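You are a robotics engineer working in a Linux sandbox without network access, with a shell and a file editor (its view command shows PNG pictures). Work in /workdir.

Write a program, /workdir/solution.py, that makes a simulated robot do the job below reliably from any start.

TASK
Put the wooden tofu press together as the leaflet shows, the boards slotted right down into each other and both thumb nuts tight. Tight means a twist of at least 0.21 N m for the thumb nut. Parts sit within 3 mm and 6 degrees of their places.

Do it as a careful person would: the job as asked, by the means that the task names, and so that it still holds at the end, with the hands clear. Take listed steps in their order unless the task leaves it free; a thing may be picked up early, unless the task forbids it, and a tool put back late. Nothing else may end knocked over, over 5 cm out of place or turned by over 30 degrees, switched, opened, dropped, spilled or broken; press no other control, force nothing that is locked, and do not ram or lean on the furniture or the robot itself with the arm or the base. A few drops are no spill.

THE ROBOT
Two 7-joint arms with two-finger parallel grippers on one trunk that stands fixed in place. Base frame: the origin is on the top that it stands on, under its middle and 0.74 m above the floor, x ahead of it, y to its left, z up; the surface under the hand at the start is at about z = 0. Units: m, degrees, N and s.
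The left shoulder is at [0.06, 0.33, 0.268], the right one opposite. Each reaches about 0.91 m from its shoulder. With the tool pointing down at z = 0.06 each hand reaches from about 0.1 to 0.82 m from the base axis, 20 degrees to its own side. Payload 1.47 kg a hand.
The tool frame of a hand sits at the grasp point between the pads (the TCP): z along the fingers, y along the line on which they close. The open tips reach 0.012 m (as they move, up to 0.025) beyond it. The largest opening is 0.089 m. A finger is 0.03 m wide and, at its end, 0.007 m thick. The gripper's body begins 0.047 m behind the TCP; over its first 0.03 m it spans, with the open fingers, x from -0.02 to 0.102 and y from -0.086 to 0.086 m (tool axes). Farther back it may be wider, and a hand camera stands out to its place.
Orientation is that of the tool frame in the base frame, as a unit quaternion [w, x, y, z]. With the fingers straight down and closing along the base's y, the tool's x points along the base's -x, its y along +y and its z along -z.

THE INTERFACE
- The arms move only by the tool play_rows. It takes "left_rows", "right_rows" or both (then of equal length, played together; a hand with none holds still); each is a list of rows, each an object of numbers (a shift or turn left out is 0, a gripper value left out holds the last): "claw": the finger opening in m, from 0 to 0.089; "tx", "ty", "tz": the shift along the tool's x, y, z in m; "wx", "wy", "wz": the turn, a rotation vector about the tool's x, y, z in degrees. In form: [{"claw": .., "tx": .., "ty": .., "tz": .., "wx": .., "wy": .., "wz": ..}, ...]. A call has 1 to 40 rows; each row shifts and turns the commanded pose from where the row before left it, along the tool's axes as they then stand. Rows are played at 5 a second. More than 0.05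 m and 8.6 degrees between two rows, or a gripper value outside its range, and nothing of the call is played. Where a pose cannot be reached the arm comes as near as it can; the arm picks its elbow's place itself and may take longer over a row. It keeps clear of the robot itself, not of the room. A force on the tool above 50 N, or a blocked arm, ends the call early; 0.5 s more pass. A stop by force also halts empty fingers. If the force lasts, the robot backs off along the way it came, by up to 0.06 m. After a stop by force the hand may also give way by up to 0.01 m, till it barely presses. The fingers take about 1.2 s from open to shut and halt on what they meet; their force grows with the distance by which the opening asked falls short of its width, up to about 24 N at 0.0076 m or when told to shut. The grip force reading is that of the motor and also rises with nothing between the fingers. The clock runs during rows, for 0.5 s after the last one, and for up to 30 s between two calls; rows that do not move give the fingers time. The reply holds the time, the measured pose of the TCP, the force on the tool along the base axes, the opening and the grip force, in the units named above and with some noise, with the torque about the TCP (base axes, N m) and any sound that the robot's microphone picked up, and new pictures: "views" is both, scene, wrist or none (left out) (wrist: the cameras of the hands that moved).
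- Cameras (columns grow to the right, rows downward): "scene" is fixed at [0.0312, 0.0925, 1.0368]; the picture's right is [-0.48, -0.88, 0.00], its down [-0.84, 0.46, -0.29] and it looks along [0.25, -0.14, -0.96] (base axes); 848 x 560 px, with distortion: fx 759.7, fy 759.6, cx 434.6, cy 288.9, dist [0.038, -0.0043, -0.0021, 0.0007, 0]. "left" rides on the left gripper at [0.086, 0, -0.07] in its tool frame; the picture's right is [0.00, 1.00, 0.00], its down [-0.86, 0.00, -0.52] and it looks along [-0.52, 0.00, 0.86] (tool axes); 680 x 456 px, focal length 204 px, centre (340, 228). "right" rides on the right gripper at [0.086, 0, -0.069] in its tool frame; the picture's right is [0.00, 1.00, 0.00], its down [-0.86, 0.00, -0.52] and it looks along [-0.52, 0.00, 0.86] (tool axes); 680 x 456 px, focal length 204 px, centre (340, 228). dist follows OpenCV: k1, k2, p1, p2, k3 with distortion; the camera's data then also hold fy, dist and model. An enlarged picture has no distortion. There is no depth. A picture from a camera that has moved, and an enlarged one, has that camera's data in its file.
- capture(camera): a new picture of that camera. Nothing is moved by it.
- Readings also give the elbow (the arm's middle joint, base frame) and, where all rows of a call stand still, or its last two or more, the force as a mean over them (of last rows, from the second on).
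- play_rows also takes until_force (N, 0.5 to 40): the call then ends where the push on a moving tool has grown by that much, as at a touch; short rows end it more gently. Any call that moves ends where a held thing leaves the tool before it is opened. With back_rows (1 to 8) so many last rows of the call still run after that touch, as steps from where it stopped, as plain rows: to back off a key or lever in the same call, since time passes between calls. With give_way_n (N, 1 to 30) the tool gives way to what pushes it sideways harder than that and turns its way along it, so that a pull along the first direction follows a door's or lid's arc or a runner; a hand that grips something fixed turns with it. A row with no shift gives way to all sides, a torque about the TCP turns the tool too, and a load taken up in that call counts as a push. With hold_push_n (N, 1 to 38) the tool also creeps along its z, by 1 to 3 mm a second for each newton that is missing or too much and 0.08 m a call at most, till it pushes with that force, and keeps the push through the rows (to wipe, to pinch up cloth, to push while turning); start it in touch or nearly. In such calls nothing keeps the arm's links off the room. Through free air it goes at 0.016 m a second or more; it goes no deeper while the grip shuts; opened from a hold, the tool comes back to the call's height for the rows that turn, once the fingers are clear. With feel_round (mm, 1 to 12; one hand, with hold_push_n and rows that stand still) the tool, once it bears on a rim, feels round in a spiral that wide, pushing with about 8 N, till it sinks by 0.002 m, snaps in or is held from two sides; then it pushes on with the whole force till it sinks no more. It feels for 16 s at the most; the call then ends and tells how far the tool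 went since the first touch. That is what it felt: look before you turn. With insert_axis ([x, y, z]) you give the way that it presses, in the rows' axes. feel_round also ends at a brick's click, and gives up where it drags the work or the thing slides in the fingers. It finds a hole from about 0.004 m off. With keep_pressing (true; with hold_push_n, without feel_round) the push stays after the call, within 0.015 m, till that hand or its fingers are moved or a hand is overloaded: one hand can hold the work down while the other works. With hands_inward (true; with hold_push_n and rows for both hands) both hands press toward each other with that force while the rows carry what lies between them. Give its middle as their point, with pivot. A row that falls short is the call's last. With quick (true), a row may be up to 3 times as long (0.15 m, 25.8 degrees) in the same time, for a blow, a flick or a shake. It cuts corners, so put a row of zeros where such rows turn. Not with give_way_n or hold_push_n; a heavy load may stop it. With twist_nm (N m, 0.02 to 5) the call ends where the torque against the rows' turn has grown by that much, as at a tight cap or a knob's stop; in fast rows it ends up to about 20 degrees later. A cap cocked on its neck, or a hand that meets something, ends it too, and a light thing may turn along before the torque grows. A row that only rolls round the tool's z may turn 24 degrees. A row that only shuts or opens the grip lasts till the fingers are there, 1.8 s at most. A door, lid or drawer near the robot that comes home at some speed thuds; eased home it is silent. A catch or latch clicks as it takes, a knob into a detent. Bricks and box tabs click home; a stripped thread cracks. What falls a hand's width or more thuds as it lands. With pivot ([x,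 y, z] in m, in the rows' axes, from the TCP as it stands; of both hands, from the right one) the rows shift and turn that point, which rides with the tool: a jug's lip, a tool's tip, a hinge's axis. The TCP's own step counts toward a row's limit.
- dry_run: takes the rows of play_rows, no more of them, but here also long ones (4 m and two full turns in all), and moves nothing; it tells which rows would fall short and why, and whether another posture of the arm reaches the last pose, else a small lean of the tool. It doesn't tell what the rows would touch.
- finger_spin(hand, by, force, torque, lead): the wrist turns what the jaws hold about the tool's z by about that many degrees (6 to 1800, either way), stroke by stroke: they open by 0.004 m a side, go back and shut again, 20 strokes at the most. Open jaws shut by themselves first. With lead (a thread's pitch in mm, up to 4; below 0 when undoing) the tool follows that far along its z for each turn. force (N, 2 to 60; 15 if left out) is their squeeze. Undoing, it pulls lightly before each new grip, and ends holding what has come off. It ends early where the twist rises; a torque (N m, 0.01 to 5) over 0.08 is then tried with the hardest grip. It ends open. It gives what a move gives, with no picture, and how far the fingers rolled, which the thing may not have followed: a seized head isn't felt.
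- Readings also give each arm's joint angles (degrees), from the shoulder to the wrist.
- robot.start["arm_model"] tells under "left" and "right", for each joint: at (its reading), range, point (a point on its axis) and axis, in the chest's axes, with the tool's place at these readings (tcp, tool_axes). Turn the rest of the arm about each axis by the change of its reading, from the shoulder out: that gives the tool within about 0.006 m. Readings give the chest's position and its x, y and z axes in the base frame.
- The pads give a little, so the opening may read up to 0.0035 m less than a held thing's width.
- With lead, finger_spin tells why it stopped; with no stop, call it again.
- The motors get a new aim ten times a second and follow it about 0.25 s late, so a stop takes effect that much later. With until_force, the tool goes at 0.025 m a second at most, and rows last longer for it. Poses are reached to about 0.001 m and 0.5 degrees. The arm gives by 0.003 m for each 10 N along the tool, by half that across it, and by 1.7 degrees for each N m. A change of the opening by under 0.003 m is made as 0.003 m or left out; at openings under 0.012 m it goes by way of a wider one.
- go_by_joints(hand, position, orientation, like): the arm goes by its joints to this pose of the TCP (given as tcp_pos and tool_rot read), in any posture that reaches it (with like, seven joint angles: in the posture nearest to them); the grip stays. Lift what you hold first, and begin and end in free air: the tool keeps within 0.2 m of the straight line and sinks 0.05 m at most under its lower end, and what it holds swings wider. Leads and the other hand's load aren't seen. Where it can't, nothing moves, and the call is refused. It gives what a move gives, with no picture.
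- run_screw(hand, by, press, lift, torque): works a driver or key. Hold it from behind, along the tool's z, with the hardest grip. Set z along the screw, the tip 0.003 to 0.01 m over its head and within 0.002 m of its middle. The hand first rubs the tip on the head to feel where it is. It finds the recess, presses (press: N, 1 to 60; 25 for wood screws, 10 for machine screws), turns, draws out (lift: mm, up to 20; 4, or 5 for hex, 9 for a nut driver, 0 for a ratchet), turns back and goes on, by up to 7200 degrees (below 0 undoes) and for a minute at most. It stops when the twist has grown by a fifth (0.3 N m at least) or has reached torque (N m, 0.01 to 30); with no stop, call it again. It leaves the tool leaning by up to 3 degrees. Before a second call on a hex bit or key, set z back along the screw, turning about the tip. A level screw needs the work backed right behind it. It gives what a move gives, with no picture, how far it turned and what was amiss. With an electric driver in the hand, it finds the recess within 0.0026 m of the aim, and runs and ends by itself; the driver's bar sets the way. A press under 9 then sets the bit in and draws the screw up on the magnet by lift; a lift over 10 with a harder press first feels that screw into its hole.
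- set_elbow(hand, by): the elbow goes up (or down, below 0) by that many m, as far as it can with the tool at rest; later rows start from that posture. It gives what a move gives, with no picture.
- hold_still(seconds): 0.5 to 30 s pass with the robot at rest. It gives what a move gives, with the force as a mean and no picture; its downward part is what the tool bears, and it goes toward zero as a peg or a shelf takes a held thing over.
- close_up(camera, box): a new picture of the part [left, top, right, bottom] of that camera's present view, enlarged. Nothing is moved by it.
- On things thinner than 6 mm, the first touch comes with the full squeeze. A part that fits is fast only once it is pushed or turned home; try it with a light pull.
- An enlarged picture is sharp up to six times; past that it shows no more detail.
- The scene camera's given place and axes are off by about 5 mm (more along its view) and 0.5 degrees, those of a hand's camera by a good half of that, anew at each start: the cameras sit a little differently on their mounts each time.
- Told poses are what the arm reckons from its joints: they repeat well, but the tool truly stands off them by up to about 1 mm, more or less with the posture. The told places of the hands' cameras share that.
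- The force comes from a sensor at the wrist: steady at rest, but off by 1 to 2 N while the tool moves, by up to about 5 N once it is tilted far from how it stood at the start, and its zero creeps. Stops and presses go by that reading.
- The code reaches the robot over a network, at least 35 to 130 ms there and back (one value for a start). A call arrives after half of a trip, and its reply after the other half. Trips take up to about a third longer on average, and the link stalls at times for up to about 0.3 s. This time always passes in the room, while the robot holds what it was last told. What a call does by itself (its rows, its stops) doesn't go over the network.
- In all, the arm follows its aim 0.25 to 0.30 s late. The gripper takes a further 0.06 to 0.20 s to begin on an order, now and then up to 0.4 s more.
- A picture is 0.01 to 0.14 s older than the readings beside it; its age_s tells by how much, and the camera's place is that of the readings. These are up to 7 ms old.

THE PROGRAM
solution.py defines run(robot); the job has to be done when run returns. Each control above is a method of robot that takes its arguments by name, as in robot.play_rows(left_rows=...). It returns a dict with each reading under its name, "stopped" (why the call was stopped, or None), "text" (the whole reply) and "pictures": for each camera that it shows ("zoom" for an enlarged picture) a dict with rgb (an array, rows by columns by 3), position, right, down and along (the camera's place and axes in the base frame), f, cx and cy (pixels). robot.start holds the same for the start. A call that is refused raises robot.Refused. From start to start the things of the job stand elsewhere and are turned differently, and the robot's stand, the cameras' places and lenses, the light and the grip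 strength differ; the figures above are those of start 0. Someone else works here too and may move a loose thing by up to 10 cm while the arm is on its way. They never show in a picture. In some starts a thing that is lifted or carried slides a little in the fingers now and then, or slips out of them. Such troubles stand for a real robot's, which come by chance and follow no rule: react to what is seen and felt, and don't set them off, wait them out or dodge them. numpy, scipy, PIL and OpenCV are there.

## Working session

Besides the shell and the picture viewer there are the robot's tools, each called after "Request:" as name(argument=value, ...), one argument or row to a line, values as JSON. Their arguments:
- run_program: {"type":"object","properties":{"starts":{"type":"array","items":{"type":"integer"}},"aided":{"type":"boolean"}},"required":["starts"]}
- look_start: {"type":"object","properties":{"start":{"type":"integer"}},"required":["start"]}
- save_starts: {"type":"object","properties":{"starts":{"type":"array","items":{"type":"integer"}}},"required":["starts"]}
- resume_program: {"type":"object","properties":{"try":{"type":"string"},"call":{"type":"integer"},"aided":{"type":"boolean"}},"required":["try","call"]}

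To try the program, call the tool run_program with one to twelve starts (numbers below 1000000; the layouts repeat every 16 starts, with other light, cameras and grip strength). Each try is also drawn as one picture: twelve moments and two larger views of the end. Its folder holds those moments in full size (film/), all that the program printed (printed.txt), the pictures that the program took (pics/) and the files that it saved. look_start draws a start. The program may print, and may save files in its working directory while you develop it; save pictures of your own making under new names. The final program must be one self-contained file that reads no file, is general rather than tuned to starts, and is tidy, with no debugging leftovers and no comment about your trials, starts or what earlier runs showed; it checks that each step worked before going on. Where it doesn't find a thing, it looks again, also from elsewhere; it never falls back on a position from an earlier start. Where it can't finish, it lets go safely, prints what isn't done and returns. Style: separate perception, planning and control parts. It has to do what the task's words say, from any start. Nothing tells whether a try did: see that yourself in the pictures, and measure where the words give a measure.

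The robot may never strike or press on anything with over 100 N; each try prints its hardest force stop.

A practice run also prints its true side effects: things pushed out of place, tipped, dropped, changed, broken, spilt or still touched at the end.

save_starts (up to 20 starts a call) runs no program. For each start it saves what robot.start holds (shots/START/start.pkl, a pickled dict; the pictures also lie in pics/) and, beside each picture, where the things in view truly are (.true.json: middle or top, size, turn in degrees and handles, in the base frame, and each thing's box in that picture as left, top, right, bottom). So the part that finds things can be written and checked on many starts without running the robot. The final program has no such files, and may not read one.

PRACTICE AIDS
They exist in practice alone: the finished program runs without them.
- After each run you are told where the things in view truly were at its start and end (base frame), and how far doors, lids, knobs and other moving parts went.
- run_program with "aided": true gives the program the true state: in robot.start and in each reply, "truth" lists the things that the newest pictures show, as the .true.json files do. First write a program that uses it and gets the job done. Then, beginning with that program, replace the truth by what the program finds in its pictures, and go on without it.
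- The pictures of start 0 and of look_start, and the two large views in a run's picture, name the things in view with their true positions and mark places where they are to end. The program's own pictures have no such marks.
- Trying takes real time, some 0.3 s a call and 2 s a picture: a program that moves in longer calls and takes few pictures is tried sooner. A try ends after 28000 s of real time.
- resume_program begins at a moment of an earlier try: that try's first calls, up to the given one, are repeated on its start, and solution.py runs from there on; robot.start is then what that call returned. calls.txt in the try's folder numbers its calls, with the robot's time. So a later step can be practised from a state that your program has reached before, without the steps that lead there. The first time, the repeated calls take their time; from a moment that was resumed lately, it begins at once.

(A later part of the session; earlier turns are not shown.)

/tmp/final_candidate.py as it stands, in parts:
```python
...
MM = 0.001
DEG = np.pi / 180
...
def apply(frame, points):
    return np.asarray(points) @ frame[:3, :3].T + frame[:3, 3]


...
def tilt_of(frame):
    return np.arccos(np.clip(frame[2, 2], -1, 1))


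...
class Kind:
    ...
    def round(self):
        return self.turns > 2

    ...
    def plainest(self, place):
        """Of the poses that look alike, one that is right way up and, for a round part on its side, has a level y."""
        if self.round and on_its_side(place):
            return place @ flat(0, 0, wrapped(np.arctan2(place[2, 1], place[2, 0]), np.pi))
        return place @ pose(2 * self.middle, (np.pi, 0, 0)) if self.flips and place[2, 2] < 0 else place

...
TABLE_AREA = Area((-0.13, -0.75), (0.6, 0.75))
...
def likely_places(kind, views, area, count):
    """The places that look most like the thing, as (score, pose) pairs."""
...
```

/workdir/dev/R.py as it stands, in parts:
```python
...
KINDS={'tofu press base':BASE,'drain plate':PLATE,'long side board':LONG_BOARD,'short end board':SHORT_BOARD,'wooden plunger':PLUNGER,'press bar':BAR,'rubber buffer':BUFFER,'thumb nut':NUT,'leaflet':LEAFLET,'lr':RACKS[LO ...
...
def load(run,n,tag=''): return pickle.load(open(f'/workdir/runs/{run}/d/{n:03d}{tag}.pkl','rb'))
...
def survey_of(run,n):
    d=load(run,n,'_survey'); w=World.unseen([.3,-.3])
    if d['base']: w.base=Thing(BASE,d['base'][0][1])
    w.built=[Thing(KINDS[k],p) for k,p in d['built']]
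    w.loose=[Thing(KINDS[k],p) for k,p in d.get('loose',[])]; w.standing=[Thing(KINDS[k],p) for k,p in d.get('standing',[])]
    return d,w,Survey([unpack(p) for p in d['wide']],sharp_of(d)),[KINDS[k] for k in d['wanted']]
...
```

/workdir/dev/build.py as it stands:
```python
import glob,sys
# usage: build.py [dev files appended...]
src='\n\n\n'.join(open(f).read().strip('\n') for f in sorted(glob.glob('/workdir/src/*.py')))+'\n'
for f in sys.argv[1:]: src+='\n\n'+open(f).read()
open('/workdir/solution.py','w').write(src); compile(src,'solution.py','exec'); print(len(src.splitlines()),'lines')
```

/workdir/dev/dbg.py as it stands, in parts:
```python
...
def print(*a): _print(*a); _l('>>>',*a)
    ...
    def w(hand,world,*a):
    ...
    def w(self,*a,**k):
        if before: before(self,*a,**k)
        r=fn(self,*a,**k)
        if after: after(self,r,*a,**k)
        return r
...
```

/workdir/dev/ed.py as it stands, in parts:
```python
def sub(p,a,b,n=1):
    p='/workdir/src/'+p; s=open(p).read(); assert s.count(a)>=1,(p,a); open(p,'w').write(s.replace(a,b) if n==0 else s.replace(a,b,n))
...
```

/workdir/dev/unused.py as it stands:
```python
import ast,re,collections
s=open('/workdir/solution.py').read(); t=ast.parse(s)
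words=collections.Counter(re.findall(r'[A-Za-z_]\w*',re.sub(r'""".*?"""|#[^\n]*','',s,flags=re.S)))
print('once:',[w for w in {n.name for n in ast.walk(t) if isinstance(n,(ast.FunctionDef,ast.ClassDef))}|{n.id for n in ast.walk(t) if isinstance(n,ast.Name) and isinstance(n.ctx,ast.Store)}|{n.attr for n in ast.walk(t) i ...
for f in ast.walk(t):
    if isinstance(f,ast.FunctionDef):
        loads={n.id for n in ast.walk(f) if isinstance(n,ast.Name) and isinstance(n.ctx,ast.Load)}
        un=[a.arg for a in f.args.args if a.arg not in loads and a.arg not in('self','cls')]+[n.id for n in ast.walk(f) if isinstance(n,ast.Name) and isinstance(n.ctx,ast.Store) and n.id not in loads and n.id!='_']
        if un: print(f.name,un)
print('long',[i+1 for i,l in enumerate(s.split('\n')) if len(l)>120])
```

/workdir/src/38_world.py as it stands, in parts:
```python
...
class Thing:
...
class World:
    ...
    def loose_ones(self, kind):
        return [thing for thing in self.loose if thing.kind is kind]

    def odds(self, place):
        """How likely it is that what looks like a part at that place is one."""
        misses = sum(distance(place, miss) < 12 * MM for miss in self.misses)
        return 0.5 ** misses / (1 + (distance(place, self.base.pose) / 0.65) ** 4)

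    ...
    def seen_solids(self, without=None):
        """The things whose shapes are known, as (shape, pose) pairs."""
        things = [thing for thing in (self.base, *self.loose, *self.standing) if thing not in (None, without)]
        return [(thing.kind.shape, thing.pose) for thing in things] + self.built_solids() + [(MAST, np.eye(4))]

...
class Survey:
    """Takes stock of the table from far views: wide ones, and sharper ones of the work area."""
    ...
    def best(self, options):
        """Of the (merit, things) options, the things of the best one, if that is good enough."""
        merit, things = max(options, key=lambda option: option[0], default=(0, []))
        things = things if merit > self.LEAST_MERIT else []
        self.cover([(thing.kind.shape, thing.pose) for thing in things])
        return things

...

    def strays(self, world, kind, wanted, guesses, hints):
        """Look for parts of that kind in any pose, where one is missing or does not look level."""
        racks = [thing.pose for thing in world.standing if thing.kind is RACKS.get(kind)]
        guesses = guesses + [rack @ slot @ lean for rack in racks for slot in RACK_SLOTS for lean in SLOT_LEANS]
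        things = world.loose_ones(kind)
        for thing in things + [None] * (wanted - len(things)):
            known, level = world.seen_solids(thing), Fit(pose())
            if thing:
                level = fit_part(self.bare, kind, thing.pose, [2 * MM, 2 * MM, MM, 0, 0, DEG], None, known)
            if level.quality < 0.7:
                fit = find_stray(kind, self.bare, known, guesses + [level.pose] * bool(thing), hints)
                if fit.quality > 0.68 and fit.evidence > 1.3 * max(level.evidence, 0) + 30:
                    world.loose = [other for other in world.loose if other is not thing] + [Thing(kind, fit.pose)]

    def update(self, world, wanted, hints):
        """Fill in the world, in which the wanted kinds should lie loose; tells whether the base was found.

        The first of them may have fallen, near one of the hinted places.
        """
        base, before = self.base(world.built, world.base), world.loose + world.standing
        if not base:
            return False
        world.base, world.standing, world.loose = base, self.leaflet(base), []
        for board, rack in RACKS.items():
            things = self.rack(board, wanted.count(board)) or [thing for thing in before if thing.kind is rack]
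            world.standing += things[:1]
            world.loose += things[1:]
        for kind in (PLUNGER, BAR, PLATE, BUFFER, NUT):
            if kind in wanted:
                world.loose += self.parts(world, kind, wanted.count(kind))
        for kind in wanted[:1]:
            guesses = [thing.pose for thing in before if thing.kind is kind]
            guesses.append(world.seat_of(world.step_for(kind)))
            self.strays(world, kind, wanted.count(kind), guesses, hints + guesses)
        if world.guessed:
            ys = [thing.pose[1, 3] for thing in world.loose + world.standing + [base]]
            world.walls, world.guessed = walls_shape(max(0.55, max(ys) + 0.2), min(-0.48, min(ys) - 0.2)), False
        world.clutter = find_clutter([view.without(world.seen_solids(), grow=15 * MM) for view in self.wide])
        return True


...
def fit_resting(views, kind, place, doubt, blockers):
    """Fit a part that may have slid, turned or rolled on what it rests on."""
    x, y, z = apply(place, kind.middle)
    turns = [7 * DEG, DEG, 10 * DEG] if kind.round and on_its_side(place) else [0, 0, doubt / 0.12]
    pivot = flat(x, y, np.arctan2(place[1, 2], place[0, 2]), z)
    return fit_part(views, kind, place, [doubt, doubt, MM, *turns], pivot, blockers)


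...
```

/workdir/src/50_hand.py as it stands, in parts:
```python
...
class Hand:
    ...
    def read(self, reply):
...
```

```bash
cd /workdir; pkill -f roll2; python3 - <<'EOF'
exec(open('/workdir/dev/ed.py').read())
sub('38_world.py','''    def strays(self, world, kind, wanted, guesses, hints):
''','''    def rolled(self, world, kind):
        """A round part that has fallen may have rolled far, and lie there in any of its ways."""
        known, options = world.seen_solids(), []
        for (score, spot), rest in itertools.product(likely_places(kind, self.sharp, TABLE_AREA, 3), kind.rests):
            fit = fit_resting(self.bare, kind, spot @ rest, 4 * MM, known)
            options.append((score * fit.quality ** 2 * world.odds(fit.pose), [Thing(kind, kind.plainest(fit.pose))]))
        return self.best(options)

    def strays(self, world, kind, wanted, guesses, hints):
''')
sub('38_world.py','''        for kind in wanted[:1]:
''','''        for kind in wanted[:1]:
            if kind.round and len(world.loose_ones(kind)) < wanted.count(kind):
                world.loose += self.rolled(world, kind)
''')
EOF
python3 dev/far.py 2>&1 | grep -v "^  " | cut -c1-300
cat > dev/roll3.py <<'EOF'
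exec(open('/workdir/dev/R.py').read())
R=Survey.rolled; ST=Survey.strays; got=[]
def spy(s,w,k):
    r=R(s,w,k); got.append(r); return r
Survey.rolled=spy
Survey.strays=lambda s,*a: ST(s,*a) if got and got[0] else None
for f in sorted(glob.glob('/workdir/runs/0[45]*/d/*_survey.pkl'))[int(sys.argv[1])::2]:
    run,n=f.split('/')[-3],int(f.split('/')[-1][:3]); d=load(run,n,'_survey')
    if not d['wanted'] or d['wanted'][0] not in('rubber buffer','thumb nut') or 'hints' not in d: continue
    name=d['wanted'][0]; got.clear(); d,w,S,wanted=survey_of(run,n); S.update(w,wanted,d['hints'])
    D=lambda ts:[((apply(t.pose,t.kind.middle)/MM).round().tolist(),round(tilt_of(t.pose)/DEG)) for t in ts if t.kind is KINDS[name]]
    print(run,n,name,'n/a' if not got else 'nothing' if not got[0] else ('ROLLED',D(got[0]),'final',D(w.loose),'true',[((np.array(t['centre'])/MM).round().tolist(),t['tilt']) for t in d['truth'] or [] if t['name']==name]),flush=True)
EOF
(OMP_NUM_THREADS=1 python3 dev/roll3.py 0 > /tmp/r0.txt 2>&1 &) ; OMP_NUM_THREADS=1 timeout 500 python3 dev/roll3.py 1 > /tmp/r1.txt 2>&1; sleep 20; cat /tmp/r0.txt /tmp/r1.txt | grep -c "n/a"; cat /tmp/r0.txt /tmp/r1.txt | grep -c nothing; cat /tmp/r0.txt /tmp/r1.txt | grep -v "n/a\|nothing"; pgrep -f roll3
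```

```text
[ WARN:0@15.205] global loadsave.cpp:1063 imwrite_ Unsupported depth image for selected encoder is fallbacked to CV_8U.
587 13.582618951797485 [('base', array([267., -62.,  -0.]), 0), ('thumb nut', array([ 190., -276.,    0.]), 0), ('thumb nut', array([ 313., -379.,    0.]), 0), ('buffer', array([432., 495.,  11.]), 90), ('leaflet', array([553., -17.,   0.]), 0), ('long rack', array([ 378., -285.,   -0.]), 0), ('shor
561 35.96199345588684 [('base', array([266., -61.,  -0.]), 0), ('thumb nut', array([ 189., -275.,    0.]), 0), ('thumb nut', array([ 312., -377.,    0.]), 0), ('leaflet', array([552., -16.,   0.]), 0), ('long rack', array([ 377., -282.,    0.]), 0), ('short rack', array([ 196., -421.,   -0.]), 0)]
29
21
043_start11 18 thumb nut ('ROLLED', [([302.0, 103.0, 16.0], 90)], 'final', [([172.0, -263.0, 9.0], 0), ([302.0, 103.0, 16.0], 90)], 'true', [([303.0, 101.0, 16.0], 90), ([173.0, -265.0, 9.0], 0)])
15217
```

```bash
cd /workdir; pkill -f roll3; cp -r src src_v9; python3 dev/build.py; python3 dev/unused.py; diff /tmp/final_candidate.py solution.py; cp solution.py /tmp/final_v9.py; md5sum solution.py
```

```text
2782 lines
once: ['numpy']
long []
1276a1277,1284
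>     def rolled(self, world, kind):
>         """A round part that has fallen may have rolled far, and lie there in any of its ways."""
>         known, options = world.seen_solids(), []
>         for (score, spot), rest in itertools.product(likely_places(kind, self.sharp, TABLE_AREA, 3), kind.rests):
>             fit = fit_resting(self.bare, kind, spot @ rest, 4 * MM, known)
>             options.append((score * fit.quality ** 2 * world.odds(fit.pose), [Thing(kind, kind.plainest(fit.pose))]))
>         return self.best(options)
> 
1307a1316,1317
>             if kind.round and len(world.loose_ones(kind)) < wanted.count(kind):
>                 world.loose += self.rolled(world, kind)
2100a2111,2114
>     @property
>     def grips_amiss(self):
>         return bool(self.load) and abs(self.opening - self.load.width) > 4 * MM
> 
2102,2104c2116,2126
<         if self.load and abs(self.opening - self.load.width) > 4 * MM:
<             name, self.load = self.load.kind.name, None
<             raise Setback(f"the {name} is not between the fingers")
---
>         """The fingers may give for a moment and catch the part again, so a loss counts once they are at rest."""
>         if self.grips_amiss:
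>             self.opening = self.robot.hold_still(seconds=1.5)[f"{self.name}_gripper_width"]
>         if self.grips_amiss:
>             self.give_up_load()
> 
>     def give_up_load(self):
>         """Open the fingers, so that a part that is caught awry is not carried off unawares."""
>         name = self.load.kind.name
>         self.let_go(self.load.opening)
>         raise Setback(f"the {name} is not between the fingers")
2403,2405c2425,2426
<     if fit.support < 0.35 and load.kind.soft:
<         hand.load = None
<         raise Setback(f"the {load.kind.name} is not between the fingers")
---
>     if fit.support < 0.2 and load.kind.soft:
>         hand.give_up_load()
1afbe128653b015044cbcbd8592cf9d1  solution.py
```

Request:
run_program(
  starts=[1015,1016,1017,1018,1019,1020],
)

```text
start 1015: the program ran to its end; ended at 985 s after 608 calls; force stops 0; side effects: none; picture: runs/059_start1015/film.png
truly, at the start (base frame, m): tofu press base middle [0.225, 0.046, 0.067], turned -93.0 degrees; drain plate middle [0.207, 0.338, 0.006], turned -52.0 degrees; long side board middle [0.337, -0.161, 0.04], turned -179.0 degrees; short end board middle [0.373, -0.288, 0.035], turned -178.0 degrees; long side board middle [0.337, -0.203, 0.04], turned -179.0 degrees; short end board middle [0.374, -0.33, 0.035], turned -178.0 degrees; wooden plunger middle [0.355, 0.262, 0.029], turned 68.0 degrees; press bar middle [0.37, 0.069, 0.007], turned -84.0 degrees; rubber buffer middle [0.43, 0.026, 0.008], turned 28.0 degrees; rubber buffer middle [0.179, -0.123, 0.008], turned -51.0 degrees; thumb nut middle [0.116, -0.19, 0.009], turned -176.0 degrees; thumb nut middle [0.27, -0.257, 0.009], turned 82.0 degrees; leaflet middle [0.564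, -0.017, 0.133], turned -91.0 degrees; long board rack middle [0.337, -0.182, 0.01], turned -89.0 degrees; short board rack middle [0.374, -0.309, 0.01], turned -88.0 degrees; iron pot prong middle [0.345, 0.425, 0.044], turned -180.0 degrees
truly, at the end (base frame, m): tofu press base middle [0.225, 0.043, 0.067], turned -94.0 degrees; drain plate middle [0.225, 0.043, 0.029], turned 86.0 degrees; long side board middle [0.191, 0.045, 0.043], turned -94.0 degrees; short end board middle [0.221, -0.011, 0.048], turned 176.0 degrees; long side board middle [0.259, 0.041, 0.043], turned -94.0 degrees; short end board middle [0.229, 0.097, 0.048], turned 176.0 degrees; wooden plunger middle [0.223, 0.041, 0.064], turned 86.0 degrees; press bar middle [0.225, 0.043, 0.102], turned -94.0 degrees; rubber buffer middle [0.219, -0.044, 0.117], turned 26.0 degrees; rubber buffer middle [0.232, 0.131, 0.117], turned -134.0 degrees; thumb nut middle [0.231, 0.131, 0.134], turned 79.0 degrees; thumb nut middle [0.219, -0.044, 0.134], turned 104.0 degrees
The press is together.

start 1016: the program ran to its end; ended at 1150 s after 666 calls; force stops 0; side effects: none; picture: runs/059_start1016/film.png
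truly, at the start (base frame, m): tofu press base middle [0.101, 0.163, 0.067], turned 163.0 degrees; drain plate middle [0.203, 0.327, 0.006], turned -117.0 degrees; long side board middle [0.344, -0.039, 0.04], turned 173.0 degrees; short end board middle [0.401, -0.175, 0.035], turned 150.0 degrees; long side board middle [0.338, -0.081, 0.04], turned 173.0 degrees; short end board middle [0.38, -0.211, 0.035], turned 150.0 degrees; wooden plunger middle [0.374, 0.374, 0.029], turned -111.0 degrees; press bar middle [0.351, 0.136, 0.007], turned -109.0 degrees; rubber buffer middle [0.435, 0.165, 0.008], turned -37.0 degrees; rubber buffer middle [0.262, 0.214, 0.008], turned 146.0 degrees; thumb nut middle [0.147, -0.099, 0.009], turned 5.0 degrees; thumb nut middle [0.096, -0.007, 0.009], turned 71.0 degrees; iron pot prong middle [0.345, 0.525, 0.044], turned -180.0 degrees; leaflet middle [0.587, 0.117, 0.133], turned -93.0 degrees; iron pot prong middle [0.345, 0.565, 0.044], turned -180.0 degrees; iron pot prong middle [0.345, 0.605, 0.044], turned -180.0 degrees
truly, at the end (base frame, m): tofu press base middle [0.097, 0.162, 0.067], turned 160.0 degrees; drain plate middle [0.098, 0.162, 0.029], turned 160.0 degrees; long side board middle [0.109, 0.194, 0.043], turned -19.0 degrees; short end board middle [0.149, 0.144, 0.048], turned -110.0 degrees; long side board middle [0.086, 0.13, 0.043], turned -20.0 degrees; short end board middle [0.047, 0.18, 0.048], turned -110.0 degrees; wooden plunger middle [0.099, 0.161, 0.064], turned 160.0 degrees; press bar middle [0.098, 0.162, 0.102], turned -20.0 degrees; rubber buffer middle [0.18, 0.132, 0.117], turned 39.0 degrees; rubber buffer middle [0.015, 0.192, 0.117], turned 71.0 degrees; thumb nut middle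 [0.18, 0.132, 0.134], turned -48.0 degrees; thumb nut middle [0.014, 0.191, 0.134], turned -83.0 degrees
The press is together.

start 1017: the program ran to its end; ended at 1233 s after 686 calls; force stops 0; side effects: none; picture: runs/059_start1017/film.png
truly, at the start (base frame, m): tofu press base middle [0.269, -0.245, 0.067], turned -91.0 degrees; drain plate middle [0.207, -0.059, 0.006], turned -77.0 degrees; long side board middle [0.354, -0.398, 0.04], turned -176.0 degrees; short end board middle [0.251, -0.552, 0.035], turned 163.0 degrees; long side board middle [0.357, -0.44, 0.04], turned -176.0 degrees; short end board middle [0.239, -0.592, 0.035], turned 163.0 degrees; wooden plunger middle [0.445, 0.029, 0.029], turned 98.0 degrees; press bar middle [0.391, -0.169, 0.007], turned 101.0 degrees; rubber buffer middle [0.438, -0.321, 0.008], turned -79.0 degrees; rubber buffer middle [0.328, -0.008, 0.008], turned -56.0 degrees; thumb nut middle [0.116, -0.436, 0.009], turned 103.0 degrees; iron pot prong middle [0.345, 0.175, 0.044], turned -180.0 degrees; long board rack middle [0.356, -0.419, 0.01], turned -86.0 degrees; leaflet middle [0.58, -0.292, 0.133], turned -95.0 degrees; iron pot prong middle [0.345, 0.215, 0.044], turned -180.0 degrees; short board rack middle [0.245, -0.572, 0.01], turned -107.0 degrees
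truly, at the end (base frame, m): tofu press base middle [0.268, -0.24, 0.067], turned -93.0 degrees; drain plate middle [0.268, -0.24, 0.029], turned -93.0 degrees; long side board middle [0.234, -0.238, 0.043], turned -93.0 degrees; short end board middle [0.271, -0.186, 0.048], turned 177.0 degrees; long side board middle [0.302, -0.241, 0.043], turned 87.0 degrees; short end board middle [0.266, -0.293, 0.048], turned 177.0 degrees; wooden plunger middle [0.27, -0.239, 0.064], turned 87.0 degrees; press bar middle [0.269, -0.239, 0.102], turned 87.0 degrees; rubber buffer middle [0.273, -0.152, 0.117], turned 122.0 degrees; rubber buffer middle [0.265, -0.328, 0.117], turned 10.0 degrees; thumb nut middle [0.272, -0.152, 0.134], turned 85.0 degrees; thumb nut middle [0.264, -0.328, 0.134], turned -166.0 degrees
Setback: the right hand was stopped on its way.
The press is together.

start 1018: the program ran to its end; ended at 1151 s after 686 calls; force stops 0; side effects: none; picture: runs/059_start1018/film.png
truly, at the start (base frame, m): tofu press base middle [0.204, 0.132, 0.067], turned -89.0 degrees; drain plate middle [0.171, 0.312, 0.006], turned -104.0 degrees; long side board middle [0.361, -0.032, 0.04], turned 177.0 degrees; short end board middle [0.2, -0.199, 0.035], turned -174.0 degrees; long side board middle [0.359, -0.073, 0.04], turned 177.0 degrees; short end board middle [0.204, -0.241, 0.035], turned -174.0 degrees; wooden plunger middle [0.385, 0.302, 0.029], turned -178.0 degrees; press bar middle [0.359, 0.12, 0.007], turned 96.0 degrees; rubber buffer middle [0.182, 0.435, 0.008], turned 172.0 degrees; rubber buffer middle [0.24, 0.397, 0.008], turned -65.0 degrees; thumb nut middle [0.157, -0.02, 0.009], turned 109.0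 degrees; thumb nut middle [0.107, -0.082, 0.009], turned 98.0 degrees; leaflet middle [0.586, 0.059, 0.133], turned -85.0 degrees; long board rack middle [0.36, -0.053, 0.01], turned -93.0 degrees; iron pot prong middle [0.345, 0.525, 0.044], turned -180.0 degrees; iron pot prong middle [0.345, 0.565, 0.044], turned -180.0 degrees
truly, at the end (base frame, m): tofu press base middle [0.201, 0.131, 0.067], turned -90.0 degrees; drain plate middle [0.201, 0.132, 0.029], turned -90.0 degrees; long side board middle [0.167, 0.131, 0.043], turned -90.0 degrees; short end board middle [0.2, 0.077, 0.048], turned 0.0 degrees; long side board middle [0.235, 0.131, 0.043], turned -91.0 degrees; short end board middle [0.201, 0.185, 0.048], turned 180.0 degrees; wooden plunger middle [0.201, 0.13, 0.064], turned 90.0 degrees; press bar middle [0.202, 0.131, 0.102], turned 90.0 degrees; rubber buffer middle [0.202, 0.219, 0.117], turned -165.0 degrees; rubber buffer middle [0.201, 0.043, 0.117], turned -87.0 degrees; thumb nut middle [0.201, 0.219, 0.134], turned 60.0 degrees; thumb nut middle [0.2, 0.043, 0.134], turned 66.0 degrees
Setback: there is no room to grip the drain plate that way.
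Setback: the short board is not between the fingers.
The press is together.

start 1019: the program ran to its end; ended at 1215 s after 693 calls; force stops 0; side effects: none; picture: runs/059_start1019/film.png
truly, at the start (base frame, m): tofu press base middle [0.262, -0.106, 0.067], turned -88.0 degrees; drain plate middle [0.227, 0.228, 0.006], turned -144.0 degrees; long side board middle [0.349, -0.259, 0.04], turned 178.0 degrees; short end board middle [0.208, -0.412, 0.035], turned -163.0 degrees; long side board middle [0.348, -0.301, 0.04], turned 178.0 degrees; short end board middle [0.22, -0.452, 0.035], turned -163.0 degrees; wooden plunger middle [0.437, 0.204, 0.029], turned -115.0 degrees; press bar middle [0.394, 0.013, 0.007], turned -101.0 degrees; rubber buffer middle [0.176, 0.052, 0.008], turned -35.0 degrees; thumb nut middle [0.018, -0.16, 0.009], turned 33.0 degrees; thumb nut middle [0.173, -0.265, 0.009], turned 114.0 degrees; long board rack middle [0.348, -0.28, 0.01], turned -92.0 degrees; leaflet middle [0.609, -0.007, 0.133], turned -89.0 degrees; iron pot prong middle [0.345, 0.325, 0.044], turned -180.0 degrees; short board rack middle [0.214, -0.432, 0.01], turned -73.0 degrees; iron pot prong middle [0.345, 0.365, 0.044], turned -180.0 degrees
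truly, at the end (base frame, m): tofu press base middle [0.262, -0.105, 0.067], turned -89.0 degrees; drain plate middle [0.263, -0.105, 0.029], turned 92.0 degrees; long side board middle [0.229, -0.106, 0.043], turned -89.0 degrees; short end board middle [0.261, -0.051, 0.048], turned 1.0 degrees; long side board middle [0.297, -0.104, 0.043], turned -89.0 degrees; short end board middle [0.264, -0.159, 0.048], turned -179.0 degrees; wooden plunger middle [0.262, -0.106, 0.064], turned 91.0 degrees; press bar middle [0.263, -0.104, 0.102], turned -88.0 degrees; rubber buffer middle [0.26, -0.017, 0.117], turned -38.0 degrees; rubber buffer middle [0.265, -0.193, 0.117], turned 77.0 degrees; thumb nut middle [0.264, -0.193, 0.134], turned 156.0 degrees; thumb nut middle [0.26, -0.017, 0.134], turned 43.0 degrees
Setback: the plunger is not where it was.
The press is together.

start 1020: the program ran to its end; ended at 1022 s after 599 calls; force stops 0; side effects: none; picture: runs/059_start1020/film.png
truly, at the start (base frame, m): tofu press base middle [0.265, 0.007, 0.067], turned -90.0 degrees; drain plate middle [0.147, 0.171, 0.006], turned 170.0 degrees; long side board middle [0.352, -0.194, 0.04], turned -172.0 degrees; short end board middle [0.293, -0.357, 0.035], turned -172.0 degrees; long side board middle [0.358, -0.236, 0.04], turned -172.0 degrees; short end board middle [0.299, -0.398, 0.035], turned -172.0 degrees; wooden plunger middle [0.469, 0.156, 0.029], turned 170.0 degrees; press bar middle [0.377, -0.038, 0.007], turned 80.0 degrees; rubber buffer middle [0.15, -0.076, 0.008], turned 134.0 degrees; rubber buffer middle [0.442, -0.004, 0.008], turned -3.0 degrees; thumb nut middle [0.229, -0.179, 0.009], turned -126.0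 degrees; thumb nut middle [0.177, -0.269, 0.009], turned 115.0 degrees; iron pot prong middle [0.345, 0.375, 0.044], turned -180.0 degrees; long board rack middle [0.355, -0.215, 0.01], turned -82.0 degrees; iron pot prong middle [0.345, 0.415, 0.044], turned -180.0 degrees; leaflet middle [0.593, -0.126, 0.133], turned -96.0 degrees
truly, at the end (base frame, m): tofu press base middle [0.266, 0.01, 0.067], turned -91.0 degrees; drain plate middle [0.266, 0.01, 0.029], turned -91.0 degrees; long side board middle [0.232, 0.011, 0.043], turned -91.0 degrees; short end board middle [0.267, 0.064, 0.048], turned -1.0 degrees; long side board middle [0.3, 0.01, 0.043], turned -91.0 degrees; short end board middle [0.266, -0.044, 0.048], turned -1.0 degrees; wooden plunger middle [0.267, 0.009, 0.064], turned 90.0 degrees; press bar middle [0.266, 0.01, 0.102], turned 90.0 degrees; rubber buffer middle [0.268, 0.098, 0.117], turned 156.0 degrees; rubber buffer middle [0.265, -0.078, 0.117], turned 154.0 degrees; thumb nut middle [0.265, -0.078, 0.134], turned 156.0 degrees; thumb nut middle [0.267, 0.098, 0.134], turned -48.0 degrees
The press is together.
```

```bash
cd /workdir; sed -n 1,100p src/22_kit.py; grep -h -A22 "FIT plunger" runs/058_start1012/log.txt | cut -c1-170
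```

```text
BASE_TOP = 22 * MM
POST_X = 88 * MM
POST_SHOULDER = 94.5 * MM
POST_TOP = 134.5 * MM
GROOVE_Y = 34 * MM       # where the long boards stand, and so where the short ones are slotted
CROSSING_X = 54 * MM     # where the short boards stand, and so where the long ones are slotted
BOARD_THICKNESS = 8 * MM
RACK_FLOOR = 10 * MM
RACK_Y = 21 * MM


def slab_shape(length, width, height, rounding):
    shape = Shape()
    shape.block((-length / 2, -width / 2, 0), (length / 2, width / 2, height))
    shape.prism_edges(rectangle(length, width), 0, height, rounding=rounding)
    return shape


def base_shape():
    shape = slab_shape(220 * MM, 116 * MM, BASE_TOP, 0.2 * MM)
    for side in (-1, 1):
        shape.marking(rectangle(145.4 * MM, 9.3 * MM, y=side * GROOVE_Y), BASE_TOP)
        shape.drum(side * 30 * MM, 0, 4 * MM, BASE_TOP, 30 * MM)
        shape.ring(side * 30 * MM, 0, 30.7 * MM, 3 * MM, 12)
        x = side * POST_X
        shape.drum(x, 0, 7.4 * MM, BASE_TOP, POST_SHOULDER)
        shape.drum(x, 0, 4 * MM, POST_SHOULDER, POST_TOP - 0.5 * MM)
        shape.turned_edges(x, 0, [(7.4 * MM, BASE_TOP), (7.4 * MM, POST_SHOULDER), (4 * MM, POST_SHOULDER)])
        shape.turned_edges(x, 0, [(3.95 * MM, POST_SHOULDER), (3.95 * MM, POST_TOP - MM), (3 * MM, POST_TOP),
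                                  (0, POST_TOP)])
    return shape


def plate_shape():
    shape = slab_shape(97 * MM, 57 * MM, 12 * MM, 0.5 * MM)
    for side in (-1, 1):
        shape.ring(side * 30 * MM, 0, 12 * MM, 4.6 * MM, 16)
    return shape


def board_shape(length, height, slot_x, slots_up):
    end, inner, outer = length / 2, slot_x - 4.4 * MM, slot_x + 4.4 * MM
    floor, half, flare = height - 25.3 * MM, BOARD_THICKNESS / 2, 2 * MM
    right = [(end, 0), (end, height), (outer + flare, height), (outer, height - flare), (outer, floor),
             (inner, floor), (inner, height - flare), (inner - flare, height)]
    outline = np.array(right + [(-x, z) for x, z in reversed(right)])
    shape = Shape()
    shape.prism_edges(outline if slots_up else (outline * (1, -1) + (0, height))[::-1], -half, half,
                      axes=(0, 2, 1), rounding=0.2 * MM)
    low, high = (0, floor) if slots_up else (height - floor, height)
    shape.block((-end, -half, low), (end, half, high))
    for start, stop in ((-end, -outer - MM), (MM - inner, inner - MM), (outer + MM, end)):
        shape.block((start, -half, 0), (stop, half, height))
    return shape


def rack_shape(board_length):
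    shape = slab_shape(board_length + 22 * MM, 80 * MM, RACK_FLOOR, 1.5 * MM)
    corner = np.array([board_length / 2 + 5 * MM, 9 * MM, 5 * MM])
    for side in (-1, 1):
        shape.block(-corner, corner, pose((0, side * RACK_Y, RACK_FLOOR + 5 * MM)))
    return shape


def plunger_shape():
    shape = slab_shape(98 * MM, 57.7 * MM, 8.8 * MM, 0.5 * MM)
    shape.block((-30 * MM, -11 * MM, 8.8 * MM), (30 * MM, 11 * MM, 57.2 * MM))
    shape.prism_edges(rectangle(59.2 * MM, 22 * MM), 8.8 * MM, 57.2 * MM, rounding=0.7 * MM, ends=(1,))
    return shape


def bar_shape():
    shape = slab_shape(208 * MM, 28 * MM, 14 * MM, 0.7 * MM)
    for side in (-1, 1):
        shape.ring(side * POST_X, 0, 14 * MM, 4.6 * MM, 16)
    return shape


def collar_shape(radius, bore, height, chamfer=MM, lobes=0, lobe_depth=0.0):
    """A chamfered drum with a hole."""
    shape = Shape(1.2 * MM)
    shape.drum(0, 0, radius * (1 - lobe_depth), 0, height - chamfer)
    foot = [(bore, chamfer), (bore + chamfer, 0), (radius - chamfer, 0), (radius, chamfer)]
    shape.turned_edges(0, 0, foot + [(r, height - z) for r, z in reversed(foot)] + foot[:1], lobes, lobe_depth)
    return shape


def nut_shape():
    """A lobed head on a brass boss."""
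    head = collar_shape(16 * MM, 4.35 * MM, 12.5 * MM, lobes=8, lobe_depth=0.065)
    boss = collar_shape(9 * MM, 4.2 * MM, 8 * MM, chamfer=0.8 * MM)
    return Shape.joined([(head, pose((0, 0, 5.5 * MM))), (boss, pose())])


def leaflet_shape():
    """A card that leans back on a stand; its face looks along -y."""
    shape = Shape(8 * MM)
    half, foot, top, height = 0.211, -0.097, 0.055, 0.267
    shape.wedge([(foot, 0), (-foot, 0), (-foot, height), (top, height)], -half, half)
    card = np.array([(-half, foot, 0), (half, foot, 0), (half, top, height), (-half, top, height)])
 253  466.4 -- FIT plunger
 256  470.4   see#107 base s0.92 w0.73 n219 [ 1.21 -0.82 -0.43  0.02 -0.01 -0.18] 
 259  474.9   see#108 held0.5 s0.91 w0.88 n337 [ 0.71 -0.14 -0.31  0.13  0.24 -0.02] 
 259  474.9   see#109 held6.0 s0.95 w0.94 n354 [ 0.59 -0.01 -0.45  0.06  0.51 -0.02] 
 259  474.9   see#110 base s0.87 w0.67 n217 [-0.13  0.2  -0.22  0.02 -0.01  0.01] 
 262  480.6   lined 42 [-0.02  0.03 -0.17 -0.06 -0.04 -0.29]
 264  480.6   see#111 held0.5 s0.86 w0.83 n289 [ 0.63 -0.14 -0.2   0.1   0.21  0.02] 
 264  480.6   see#112 held6.0 s0.85 w0.82 n287 [ 0.26 -0.04 -0.23  0.05  0.37 -0.02] 
 264  480.6   see#113 base s0.78 w0.51 n185 [ 0.46  0.07  0.08  0.03 -0.   -0.05] 
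 267  485.8   lined 42 [ 0.14 -0.22 -0.17  0.08 -0.21  0.09]
 268  492.6   stop right row 31:  F [ 0.6 -0.2  1.8] op 21.8 z 105.1
 270  492.6   see#114 held0.5 s0.94 w0.94 n34 [ 0.16 -0.12  0.03  0.05  0.01 -0.  ] 
 270  492.6   see#115 held6.0 s0.95 w0.95 n36 [-0.23 -0.    0.11 -0.   -0.26 -0.  ] 
 270  492.6   see#116 base s0.79 w0.50 n166 [ 0.11  0.08  0.22  0.02 -0.01  0.04] 
 270  492.6   lowered -3: [ 0.63  0.    0.8   0.09 -0.41  0.06] F [ 0.6 -0.2  1.8] op 21.8
 274  497.4   see#117 base s0.84 w0.57 n376 [-0.45 -0.18 -0.2   0.04 -0.03  0.06] 
 274  497.4   see#118 seated s0.92 w0.60 n244 [-0.67 -0.16  0.61 -0.04 -0.13 -0.04] 
 275  499.6 == TAKE press bar right cost 0.3 [381.05 -85.93   0.04] tilt 0 grasp [5. 0.]
 281  512.0   see#119 loose s0.97 w0.84 n213 [ 0.38  1.3  -0.54  0.    0.    0.02] 
 284  517.4   see#120 loose s0.95 w0.82 n210 [ 0.33 -0.08  0.14  0.    0.   -0.03] 
 287  521.2   gripped 28.1 24.0 [-0.03  0.   -0.1   0.   -0.    0.  ]
 290  525.3   see#121 held0.5 s0.91 w0.91 n170 [-0.04  0.05 -0.08 -0.01  0.14  0.03] 
 290  525.3   see#122 held6.0 s0.92 w0.91 n171 [-0.05  0.06 -0.18 -0.01  0.26  0.03] 
```

Request:
run_program(
  starts=[1021,1022,1023,1024,1025,1026],
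)

```text
start 1021: the program ran to its end; ended at 1084 s after 640 calls; force stops 0; side effects: none; picture: runs/060_start1021/film.png
truly, at the start (base frame, m): tofu press base middle [0.214, -0.041, 0.067], turned -94.0 degrees; drain plate middle [-0.042, 0.111, 0.006], turned 148.0 degrees; long side board middle [0.318, -0.206, 0.04], turned 173.0 degrees; short end board middle [0.27, -0.317, 0.035], turned 177.0 degrees; long side board middle [0.313, -0.247, 0.04], turned 173.0 degrees; short end board middle [0.268, -0.359, 0.035], turned 177.0 degrees; wooden plunger middle [0.325, 0.181, 0.029], turned 41.0 degrees; press bar middle [0.351, -0.042, 0.007], turned -114.0 degrees; rubber buffer middle [0.169, 0.108, 0.008], turned -94.0 degrees; rubber buffer middle [0.202, 0.271, 0.008], turned 87.0 degrees; thumb nut middle [0.112, -0.109, 0.009], turned 166.0 degrees; thumb nut middle [0.17, -0.205, 0.009], turned -19.0 degrees; leaflet middle [0.543, -0.026, 0.133], turned -95.0 degrees; long board rack middle [0.315, -0.226, 0.01], turned -97.0 degrees; iron pot prong middle [0.295, 0.375, 0.044], turned -180.0 degrees; iron pot prong middle [0.295, 0.415, 0.044], turned -180.0 degrees
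truly, at the end (base frame, m): tofu press base middle [0.216, -0.041, 0.067], turned -94.0 degrees; drain plate middle [0.216, -0.041, 0.029], turned 86.0 degrees; long side board middle [0.25, -0.044, 0.043], turned 86.0 degrees; short end board middle [0.22, 0.013, 0.048], turned 176.0 degrees; long side board middle [0.182, -0.038, 0.043], turned -94.0 degrees; short end board middle [0.212, -0.095, 0.048], turned 176.0 degrees; wooden plunger middle [0.216, -0.041, 0.064], turned 86.0 degrees; press bar middle [0.216, -0.04, 0.102], turned -95.0 degrees; rubber buffer middle [0.208, -0.129, 0.117], turned -131.0 degrees; rubber buffer middle [0.223, 0.046, 0.117], turned 43.0 degrees; thumb nut middle [0.209, -0.129, 0.134], turned -76.0 degrees; thumb nut middle [0.223, 0.047, 0.134], turned -144.0 degrees
The press is together.

start 1022: the program ran to its end; ended at 1076 s after 653 calls; force stops 0; side effects: none; picture: runs/060_start1022/film.png
truly, at the start (base frame, m): tofu press base middle [0.255, -0.035, 0.067], turned -90.0 degrees; drain plate middle [0.113, 0.085, 0.006], turned -110.0 degrees; long side board middle [0.327, -0.207, 0.04], turned -172.0 degrees; short end board middle [0.338, -0.342, 0.035], turned -157.0 degrees; long side board middle [0.332, -0.249, 0.04], turned -172.0 degrees; short end board middle [0.354, -0.381, 0.035], turned -157.0 degrees; wooden plunger middle [0.406, 0.172, 0.029], turned -84.0 degrees; press bar middle [0.392, -0.005, 0.007], turned -108.0 degrees; rubber buffer middle [0.223, 0.2, 0.008], turned 175.0 degrees; rubber buffer middle [0.149, -0.022, 0.008], turned -129.0 degrees; thumb nut middle [0.132, -0.153, 0.009], turned -112.0 degrees; thumb nut middle [0.095, -0.249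, 0.009], turned 70.0 degrees; long board rack middle [0.33, -0.228, 0.01], turned -82.0 degrees; short board rack middle [0.346, -0.362, 0.01], turned -67.0 degrees; leaflet middle [0.589, -0.016, 0.133], turned -98.0 degrees; iron pot prong middle [0.345, 0.375, 0.044], turned -180.0 degrees
truly, at the end (base frame, m): tofu press base middle [0.256, -0.034, 0.067], turned -90.0 degrees; drain plate middle [0.256, -0.034, 0.029], turned -90.0 degrees; long side board middle [0.29, -0.034, 0.043], turned 90.0 degrees; short end board middle [0.256, 0.02, 0.048], turned 0.0 degrees; long side board middle [0.222, -0.034, 0.043], turned -90.0 degrees; short end board middle [0.257, -0.088, 0.048], turned -180.0 degrees; wooden plunger middle [0.256, -0.036, 0.064], turned -90.0 degrees; press bar middle [0.256, -0.034, 0.102], turned -90.0 degrees; rubber buffer middle [0.256, 0.054, 0.117], turned 148.0 degrees; rubber buffer middle [0.256, -0.122, 0.117], turned 115.0 degrees; thumb nut middle [0.256, -0.122, 0.134], turned -164.0 degrees; thumb nut middle [0.256, 0.054, 0.134], turned -95.0 degrees
The press is together.

start 1023: the program ran to its end; ended at 1133 s after 665 calls; force stops 0; side effects: none; picture: runs/060_start1023/film.png
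truly, at the start (base frame, m): tofu press base middle [0.261, -0.207, 0.067], turned -87.0 degrees; drain plate middle [0.148, 0.08, 0.006], turned -140.0 degrees; long side board middle [0.364, -0.39, 0.04], turned -179.0 degrees; short end board middle [0.411, -0.528, 0.035], turned -163.0 degrees; long side board middle [0.365, -0.432, 0.04], turned -179.0 degrees; short end board middle [0.423, -0.568, 0.035], turned -163.0 degrees; wooden plunger middle [0.405, 0.017, 0.029], turned -121.0 degrees; press bar middle [0.381, -0.236, 0.007], turned -92.0 degrees; rubber buffer middle [0.168, -0.262, 0.008], turned 99.0 degrees; rubber buffer middle [0.457, -0.168, 0.008], turned 167.0 degrees; thumb nut middle [0.252, -0.519, 0.009], turned 64.0 degrees; long board rack middle [0.364, -0.411, 0.01], turned -89.0 degrees; short board rack middle [0.417, -0.548, 0.01], turned -73.0 degrees; leaflet middle [0.593, -0.227, 0.133], turned -88.0 degrees; iron pot prong middle [0.345, 0.175, 0.044], turned -180.0 degrees; iron pot prong middle [0.345, 0.215, 0.044], turned -180.0 degrees
truly, at the end (base frame, m): tofu press base middle [0.256, -0.204, 0.067], turned -86.0 degrees; drain plate middle [0.256, -0.204, 0.029], turned 94.0 degrees; long side board middle [0.222, -0.206, 0.043], turned -86.0 degrees; short end board middle [0.26, -0.258, 0.048], turned 4.0 degrees; long side board middle [0.29, -0.201, 0.043], turned 94.0 degrees; short end board middle [0.253, -0.15, 0.048], turned 4.0 degrees; wooden plunger middle [0.256, -0.204, 0.064], turned -86.0 degrees; press bar middle [0.257, -0.203, 0.102], turned -86.0 degrees; rubber buffer middle [0.25, -0.117, 0.117], turned -100.0 degrees; rubber buffer middle [0.262, -0.291, 0.117], turned 81.0 degrees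; thumb nut middle [0.25, -0.116, 0.134], turned -138.0 degrees; thumb nut middle [0.262, -0.292, 0.134], turned -179.0 degrees
Setback: there is no room to grip the buffer that way.
The press is together.

start 1024: the program ran to its end; ended at 1019 s after 628 calls; force stops 0; side effects: none; picture: runs/060_start1024/film.png
truly, at the start (base frame, m): tofu press base middle [0.266, 0.01, 0.067], turned 79.0 degrees; drain plate middle [0.169, 0.215, 0.006], turned -87.0 degrees; long side board middle [0.403, -0.149, 0.04], turned 176.0 degrees; short end board middle [0.352, -0.304, 0.035], turned -156.0 degrees; long side board middle [0.4, -0.191, 0.04], turned 176.0 degrees; short end board middle [0.369, -0.342, 0.035], turned -156.0 degrees; wooden plunger middle [0.423, 0.221, 0.029], turned -93.0 degrees; press bar middle [0.451, -0.002, 0.007], turned 95.0 degrees; rubber buffer middle [0.342, 0.241, 0.008], turned 53.0 degrees; rubber buffer middle [0.212, 0.302, 0.008], turned 35.0 degrees; thumb nut middle [0.212, -0.161, 0.009], turned 72.0 degrees; thumb nut middle [0.147, -0.216, 0.009], turned 69.0 degrees; leaflet middle [0.606, 0.021, 0.133], turned -91.0 degrees; long board rack middle [0.402, -0.17, 0.01], turned -94.0 degrees; iron pot prong middle [0.345, 0.425, 0.044], turned -180.0 degrees; iron pot prong middle [0.345, 0.465, 0.044], turned -180.0 degrees
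truly, at the end (base frame, m): tofu press base middle [0.271, 0.01, 0.067], turned 78.0 degrees; drain plate middle [0.272, 0.01, 0.029], turned 78.0 degrees; long side board middle [0.238, 0.017, 0.043], turned -102.0 degrees; short end board middle [0.283, 0.063, 0.048], turned -12.0 degrees; long side board middle [0.305, 0.003, 0.043], turned -102.0 degrees; short end board middle [0.261, -0.042, 0.048], turned -12.0 degrees; wooden plunger middle [0.273, 0.01, 0.064], turned -102.0 degrees; press bar middle [0.272, 0.01, 0.102], turned 78.0 degrees; rubber buffer middle [0.254, -0.075, 0.117], turned 86.0 degrees; rubber buffer middle [0.289, 0.096, 0.117], turned 93.0 degrees; thumb nut middle [0.254, -0.076, 0.134], turned 72.0 degrees; thumb nut middle [0.289, 0.097, 0.134], turned -39.0 degrees
Setback: the plunger is not where it was.
The press is together.

start 1025: the program ran to its end; ended at 1030 s after 636 calls; force stops 0; side effects: none; picture: runs/060_start1025/film.png
truly, at the start (base frame, m): tofu press base middle [0.199, 0.028, 0.067], turned -20.0 degrees; drain plate middle [0.26, 0.236, 0.006], turned -56.0 degrees; long side board middle [0.328, -0.146, 0.04], turned 174.0 degrees; short end board middle [0.307, -0.282, 0.035], turned -167.0 degrees; long side board middle [0.323, -0.187, 0.04], turned 174.0 degrees; short end board middle [0.316, -0.322, 0.035], turned -167.0 degrees; wooden plunger middle [0.42, 0.225, 0.029], turned -118.0 degrees; press bar middle [0.381, 0.014, 0.007], turned -78.0 degrees; rubber buffer middle [0.185, -0.115, 0.008], turned 107.0 degrees; rubber buffer middle [0.113, 0.188, 0.008], turned 31.0 degrees; thumb nut middle [0.079, -0.102, 0.009], turned 173.0 degrees; thumb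 nut middle [0.083, -0.153, 0.009], turned 99.0 degrees; leaflet middle [0.593, 0.089, 0.133], turned -90.0 degrees; iron pot prong middle [0.345, 0.425, 0.044], turned -180.0 degrees; long board rack middle [0.325, -0.166, 0.01], turned -96.0 degrees; iron pot prong middle [0.345, 0.465, 0.044], turned -180.0 degrees
truly, at the end (base frame, m): tofu press base middle [0.197, 0.025, 0.067], turned -22.0 degrees; drain plate middle [0.197, 0.024, 0.029], turned -22.0 degrees; long side board middle [0.21, 0.056, 0.043], turned -22.0 degrees; short end board middle [0.147, 0.044, 0.048], turned 69.0 degrees; long side board middle [0.185, -0.007, 0.043], turned 158.0 degrees; short end board middle [0.247, 0.004, 0.048], turned 68.0 degrees; wooden plunger middle [0.196, 0.024, 0.064], turned -22.0 degrees; press bar middle [0.197, 0.024, 0.102], turned -22.0 degrees; rubber buffer middle [0.278, -0.008, 0.117], turned -172.0 degrees; rubber buffer middle [0.115, 0.057, 0.117], turned 24.0 degrees; thumb nut middle [0.279, -0.008, 0.134], turned 176.0 degrees; thumb nut middle [0.115, 0.058, 0.134], turned 111.0 degrees
Setback: the drain plate is not where it was.
The press is together.

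start 1026: the program ran to its end; ended at 1121 s after 665 calls; force stops 0; side effects: none; picture: runs/060_start1026/film.png
truly, at the start (base frame, m): tofu press base middle [0.211, -0.056, 0.067], turned -90.0 degrees; drain plate middle [0.203, 0.185, 0.006], turned 130.0 degrees; long side board middle [0.271, -0.213, 0.04], turned 176.0 degrees; short end board middle [0.267, -0.344, 0.035], turned 170.0 degrees; long side board middle [0.268, -0.255, 0.04], turned 176.0 degrees; short end board middle [0.259, -0.385, 0.035], turned 170.0 degrees; wooden plunger middle [0.346, 0.179, 0.029], turned 13.0 degrees; press bar middle [0.329, -0.044, 0.007], turned 79.0 degrees; rubber buffer middle [-0.031, 0.235, 0.008], turned 0.0 degrees; rubber buffer middle [0.198, 0.091, 0.008], turned -7.0 degrees; thumb nut middle [0.039, -0.095, 0.009], turned -53.0 degrees; thumb nut middle [0.147, -0.223, 0.009], turned 81.0 degrees; leaflet middle [0.545, -0.019, 0.133], turned -97.0 degrees; long board rack middle [0.27, -0.234, 0.01], turned -94.0 degrees; iron pot prong middle [0.295, 0.375, 0.044], turned -180.0 degrees; short board rack middle [0.263, -0.364, 0.01], turned -100.0 degrees
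truly, at the end (base frame, m): tofu press base middle [0.209, -0.056, 0.067], turned -91.0 degrees; drain plate middle [0.209, -0.056, 0.029], turned -91.0 degrees; long side board middle [0.243, -0.057, 0.043], turned 89.0 degrees; short end board middle [0.209, -0.002, 0.048], turned -1.0 degrees; long side board middle [0.174, -0.056, 0.043], turned 89.0 degrees; short end board middle [0.208, -0.11, 0.048], turned 179.0 degrees; wooden plunger middle [0.207, -0.058, 0.064], turned -91.0 degrees; press bar middle [0.208, -0.056, 0.102], turned 89.0 degrees; rubber buffer middle [0.209, 0.032, 0.117], turned 46.0 degrees; rubber buffer middle [0.208, -0.144, 0.117], turned -15.0 degrees; thumb nut middle [0.208, -0.144, 0.134], turned -72.0 degrees; thumb nut middle [0.21, 0.032, 0.134], turned -120.0 degrees
The press is together.
```

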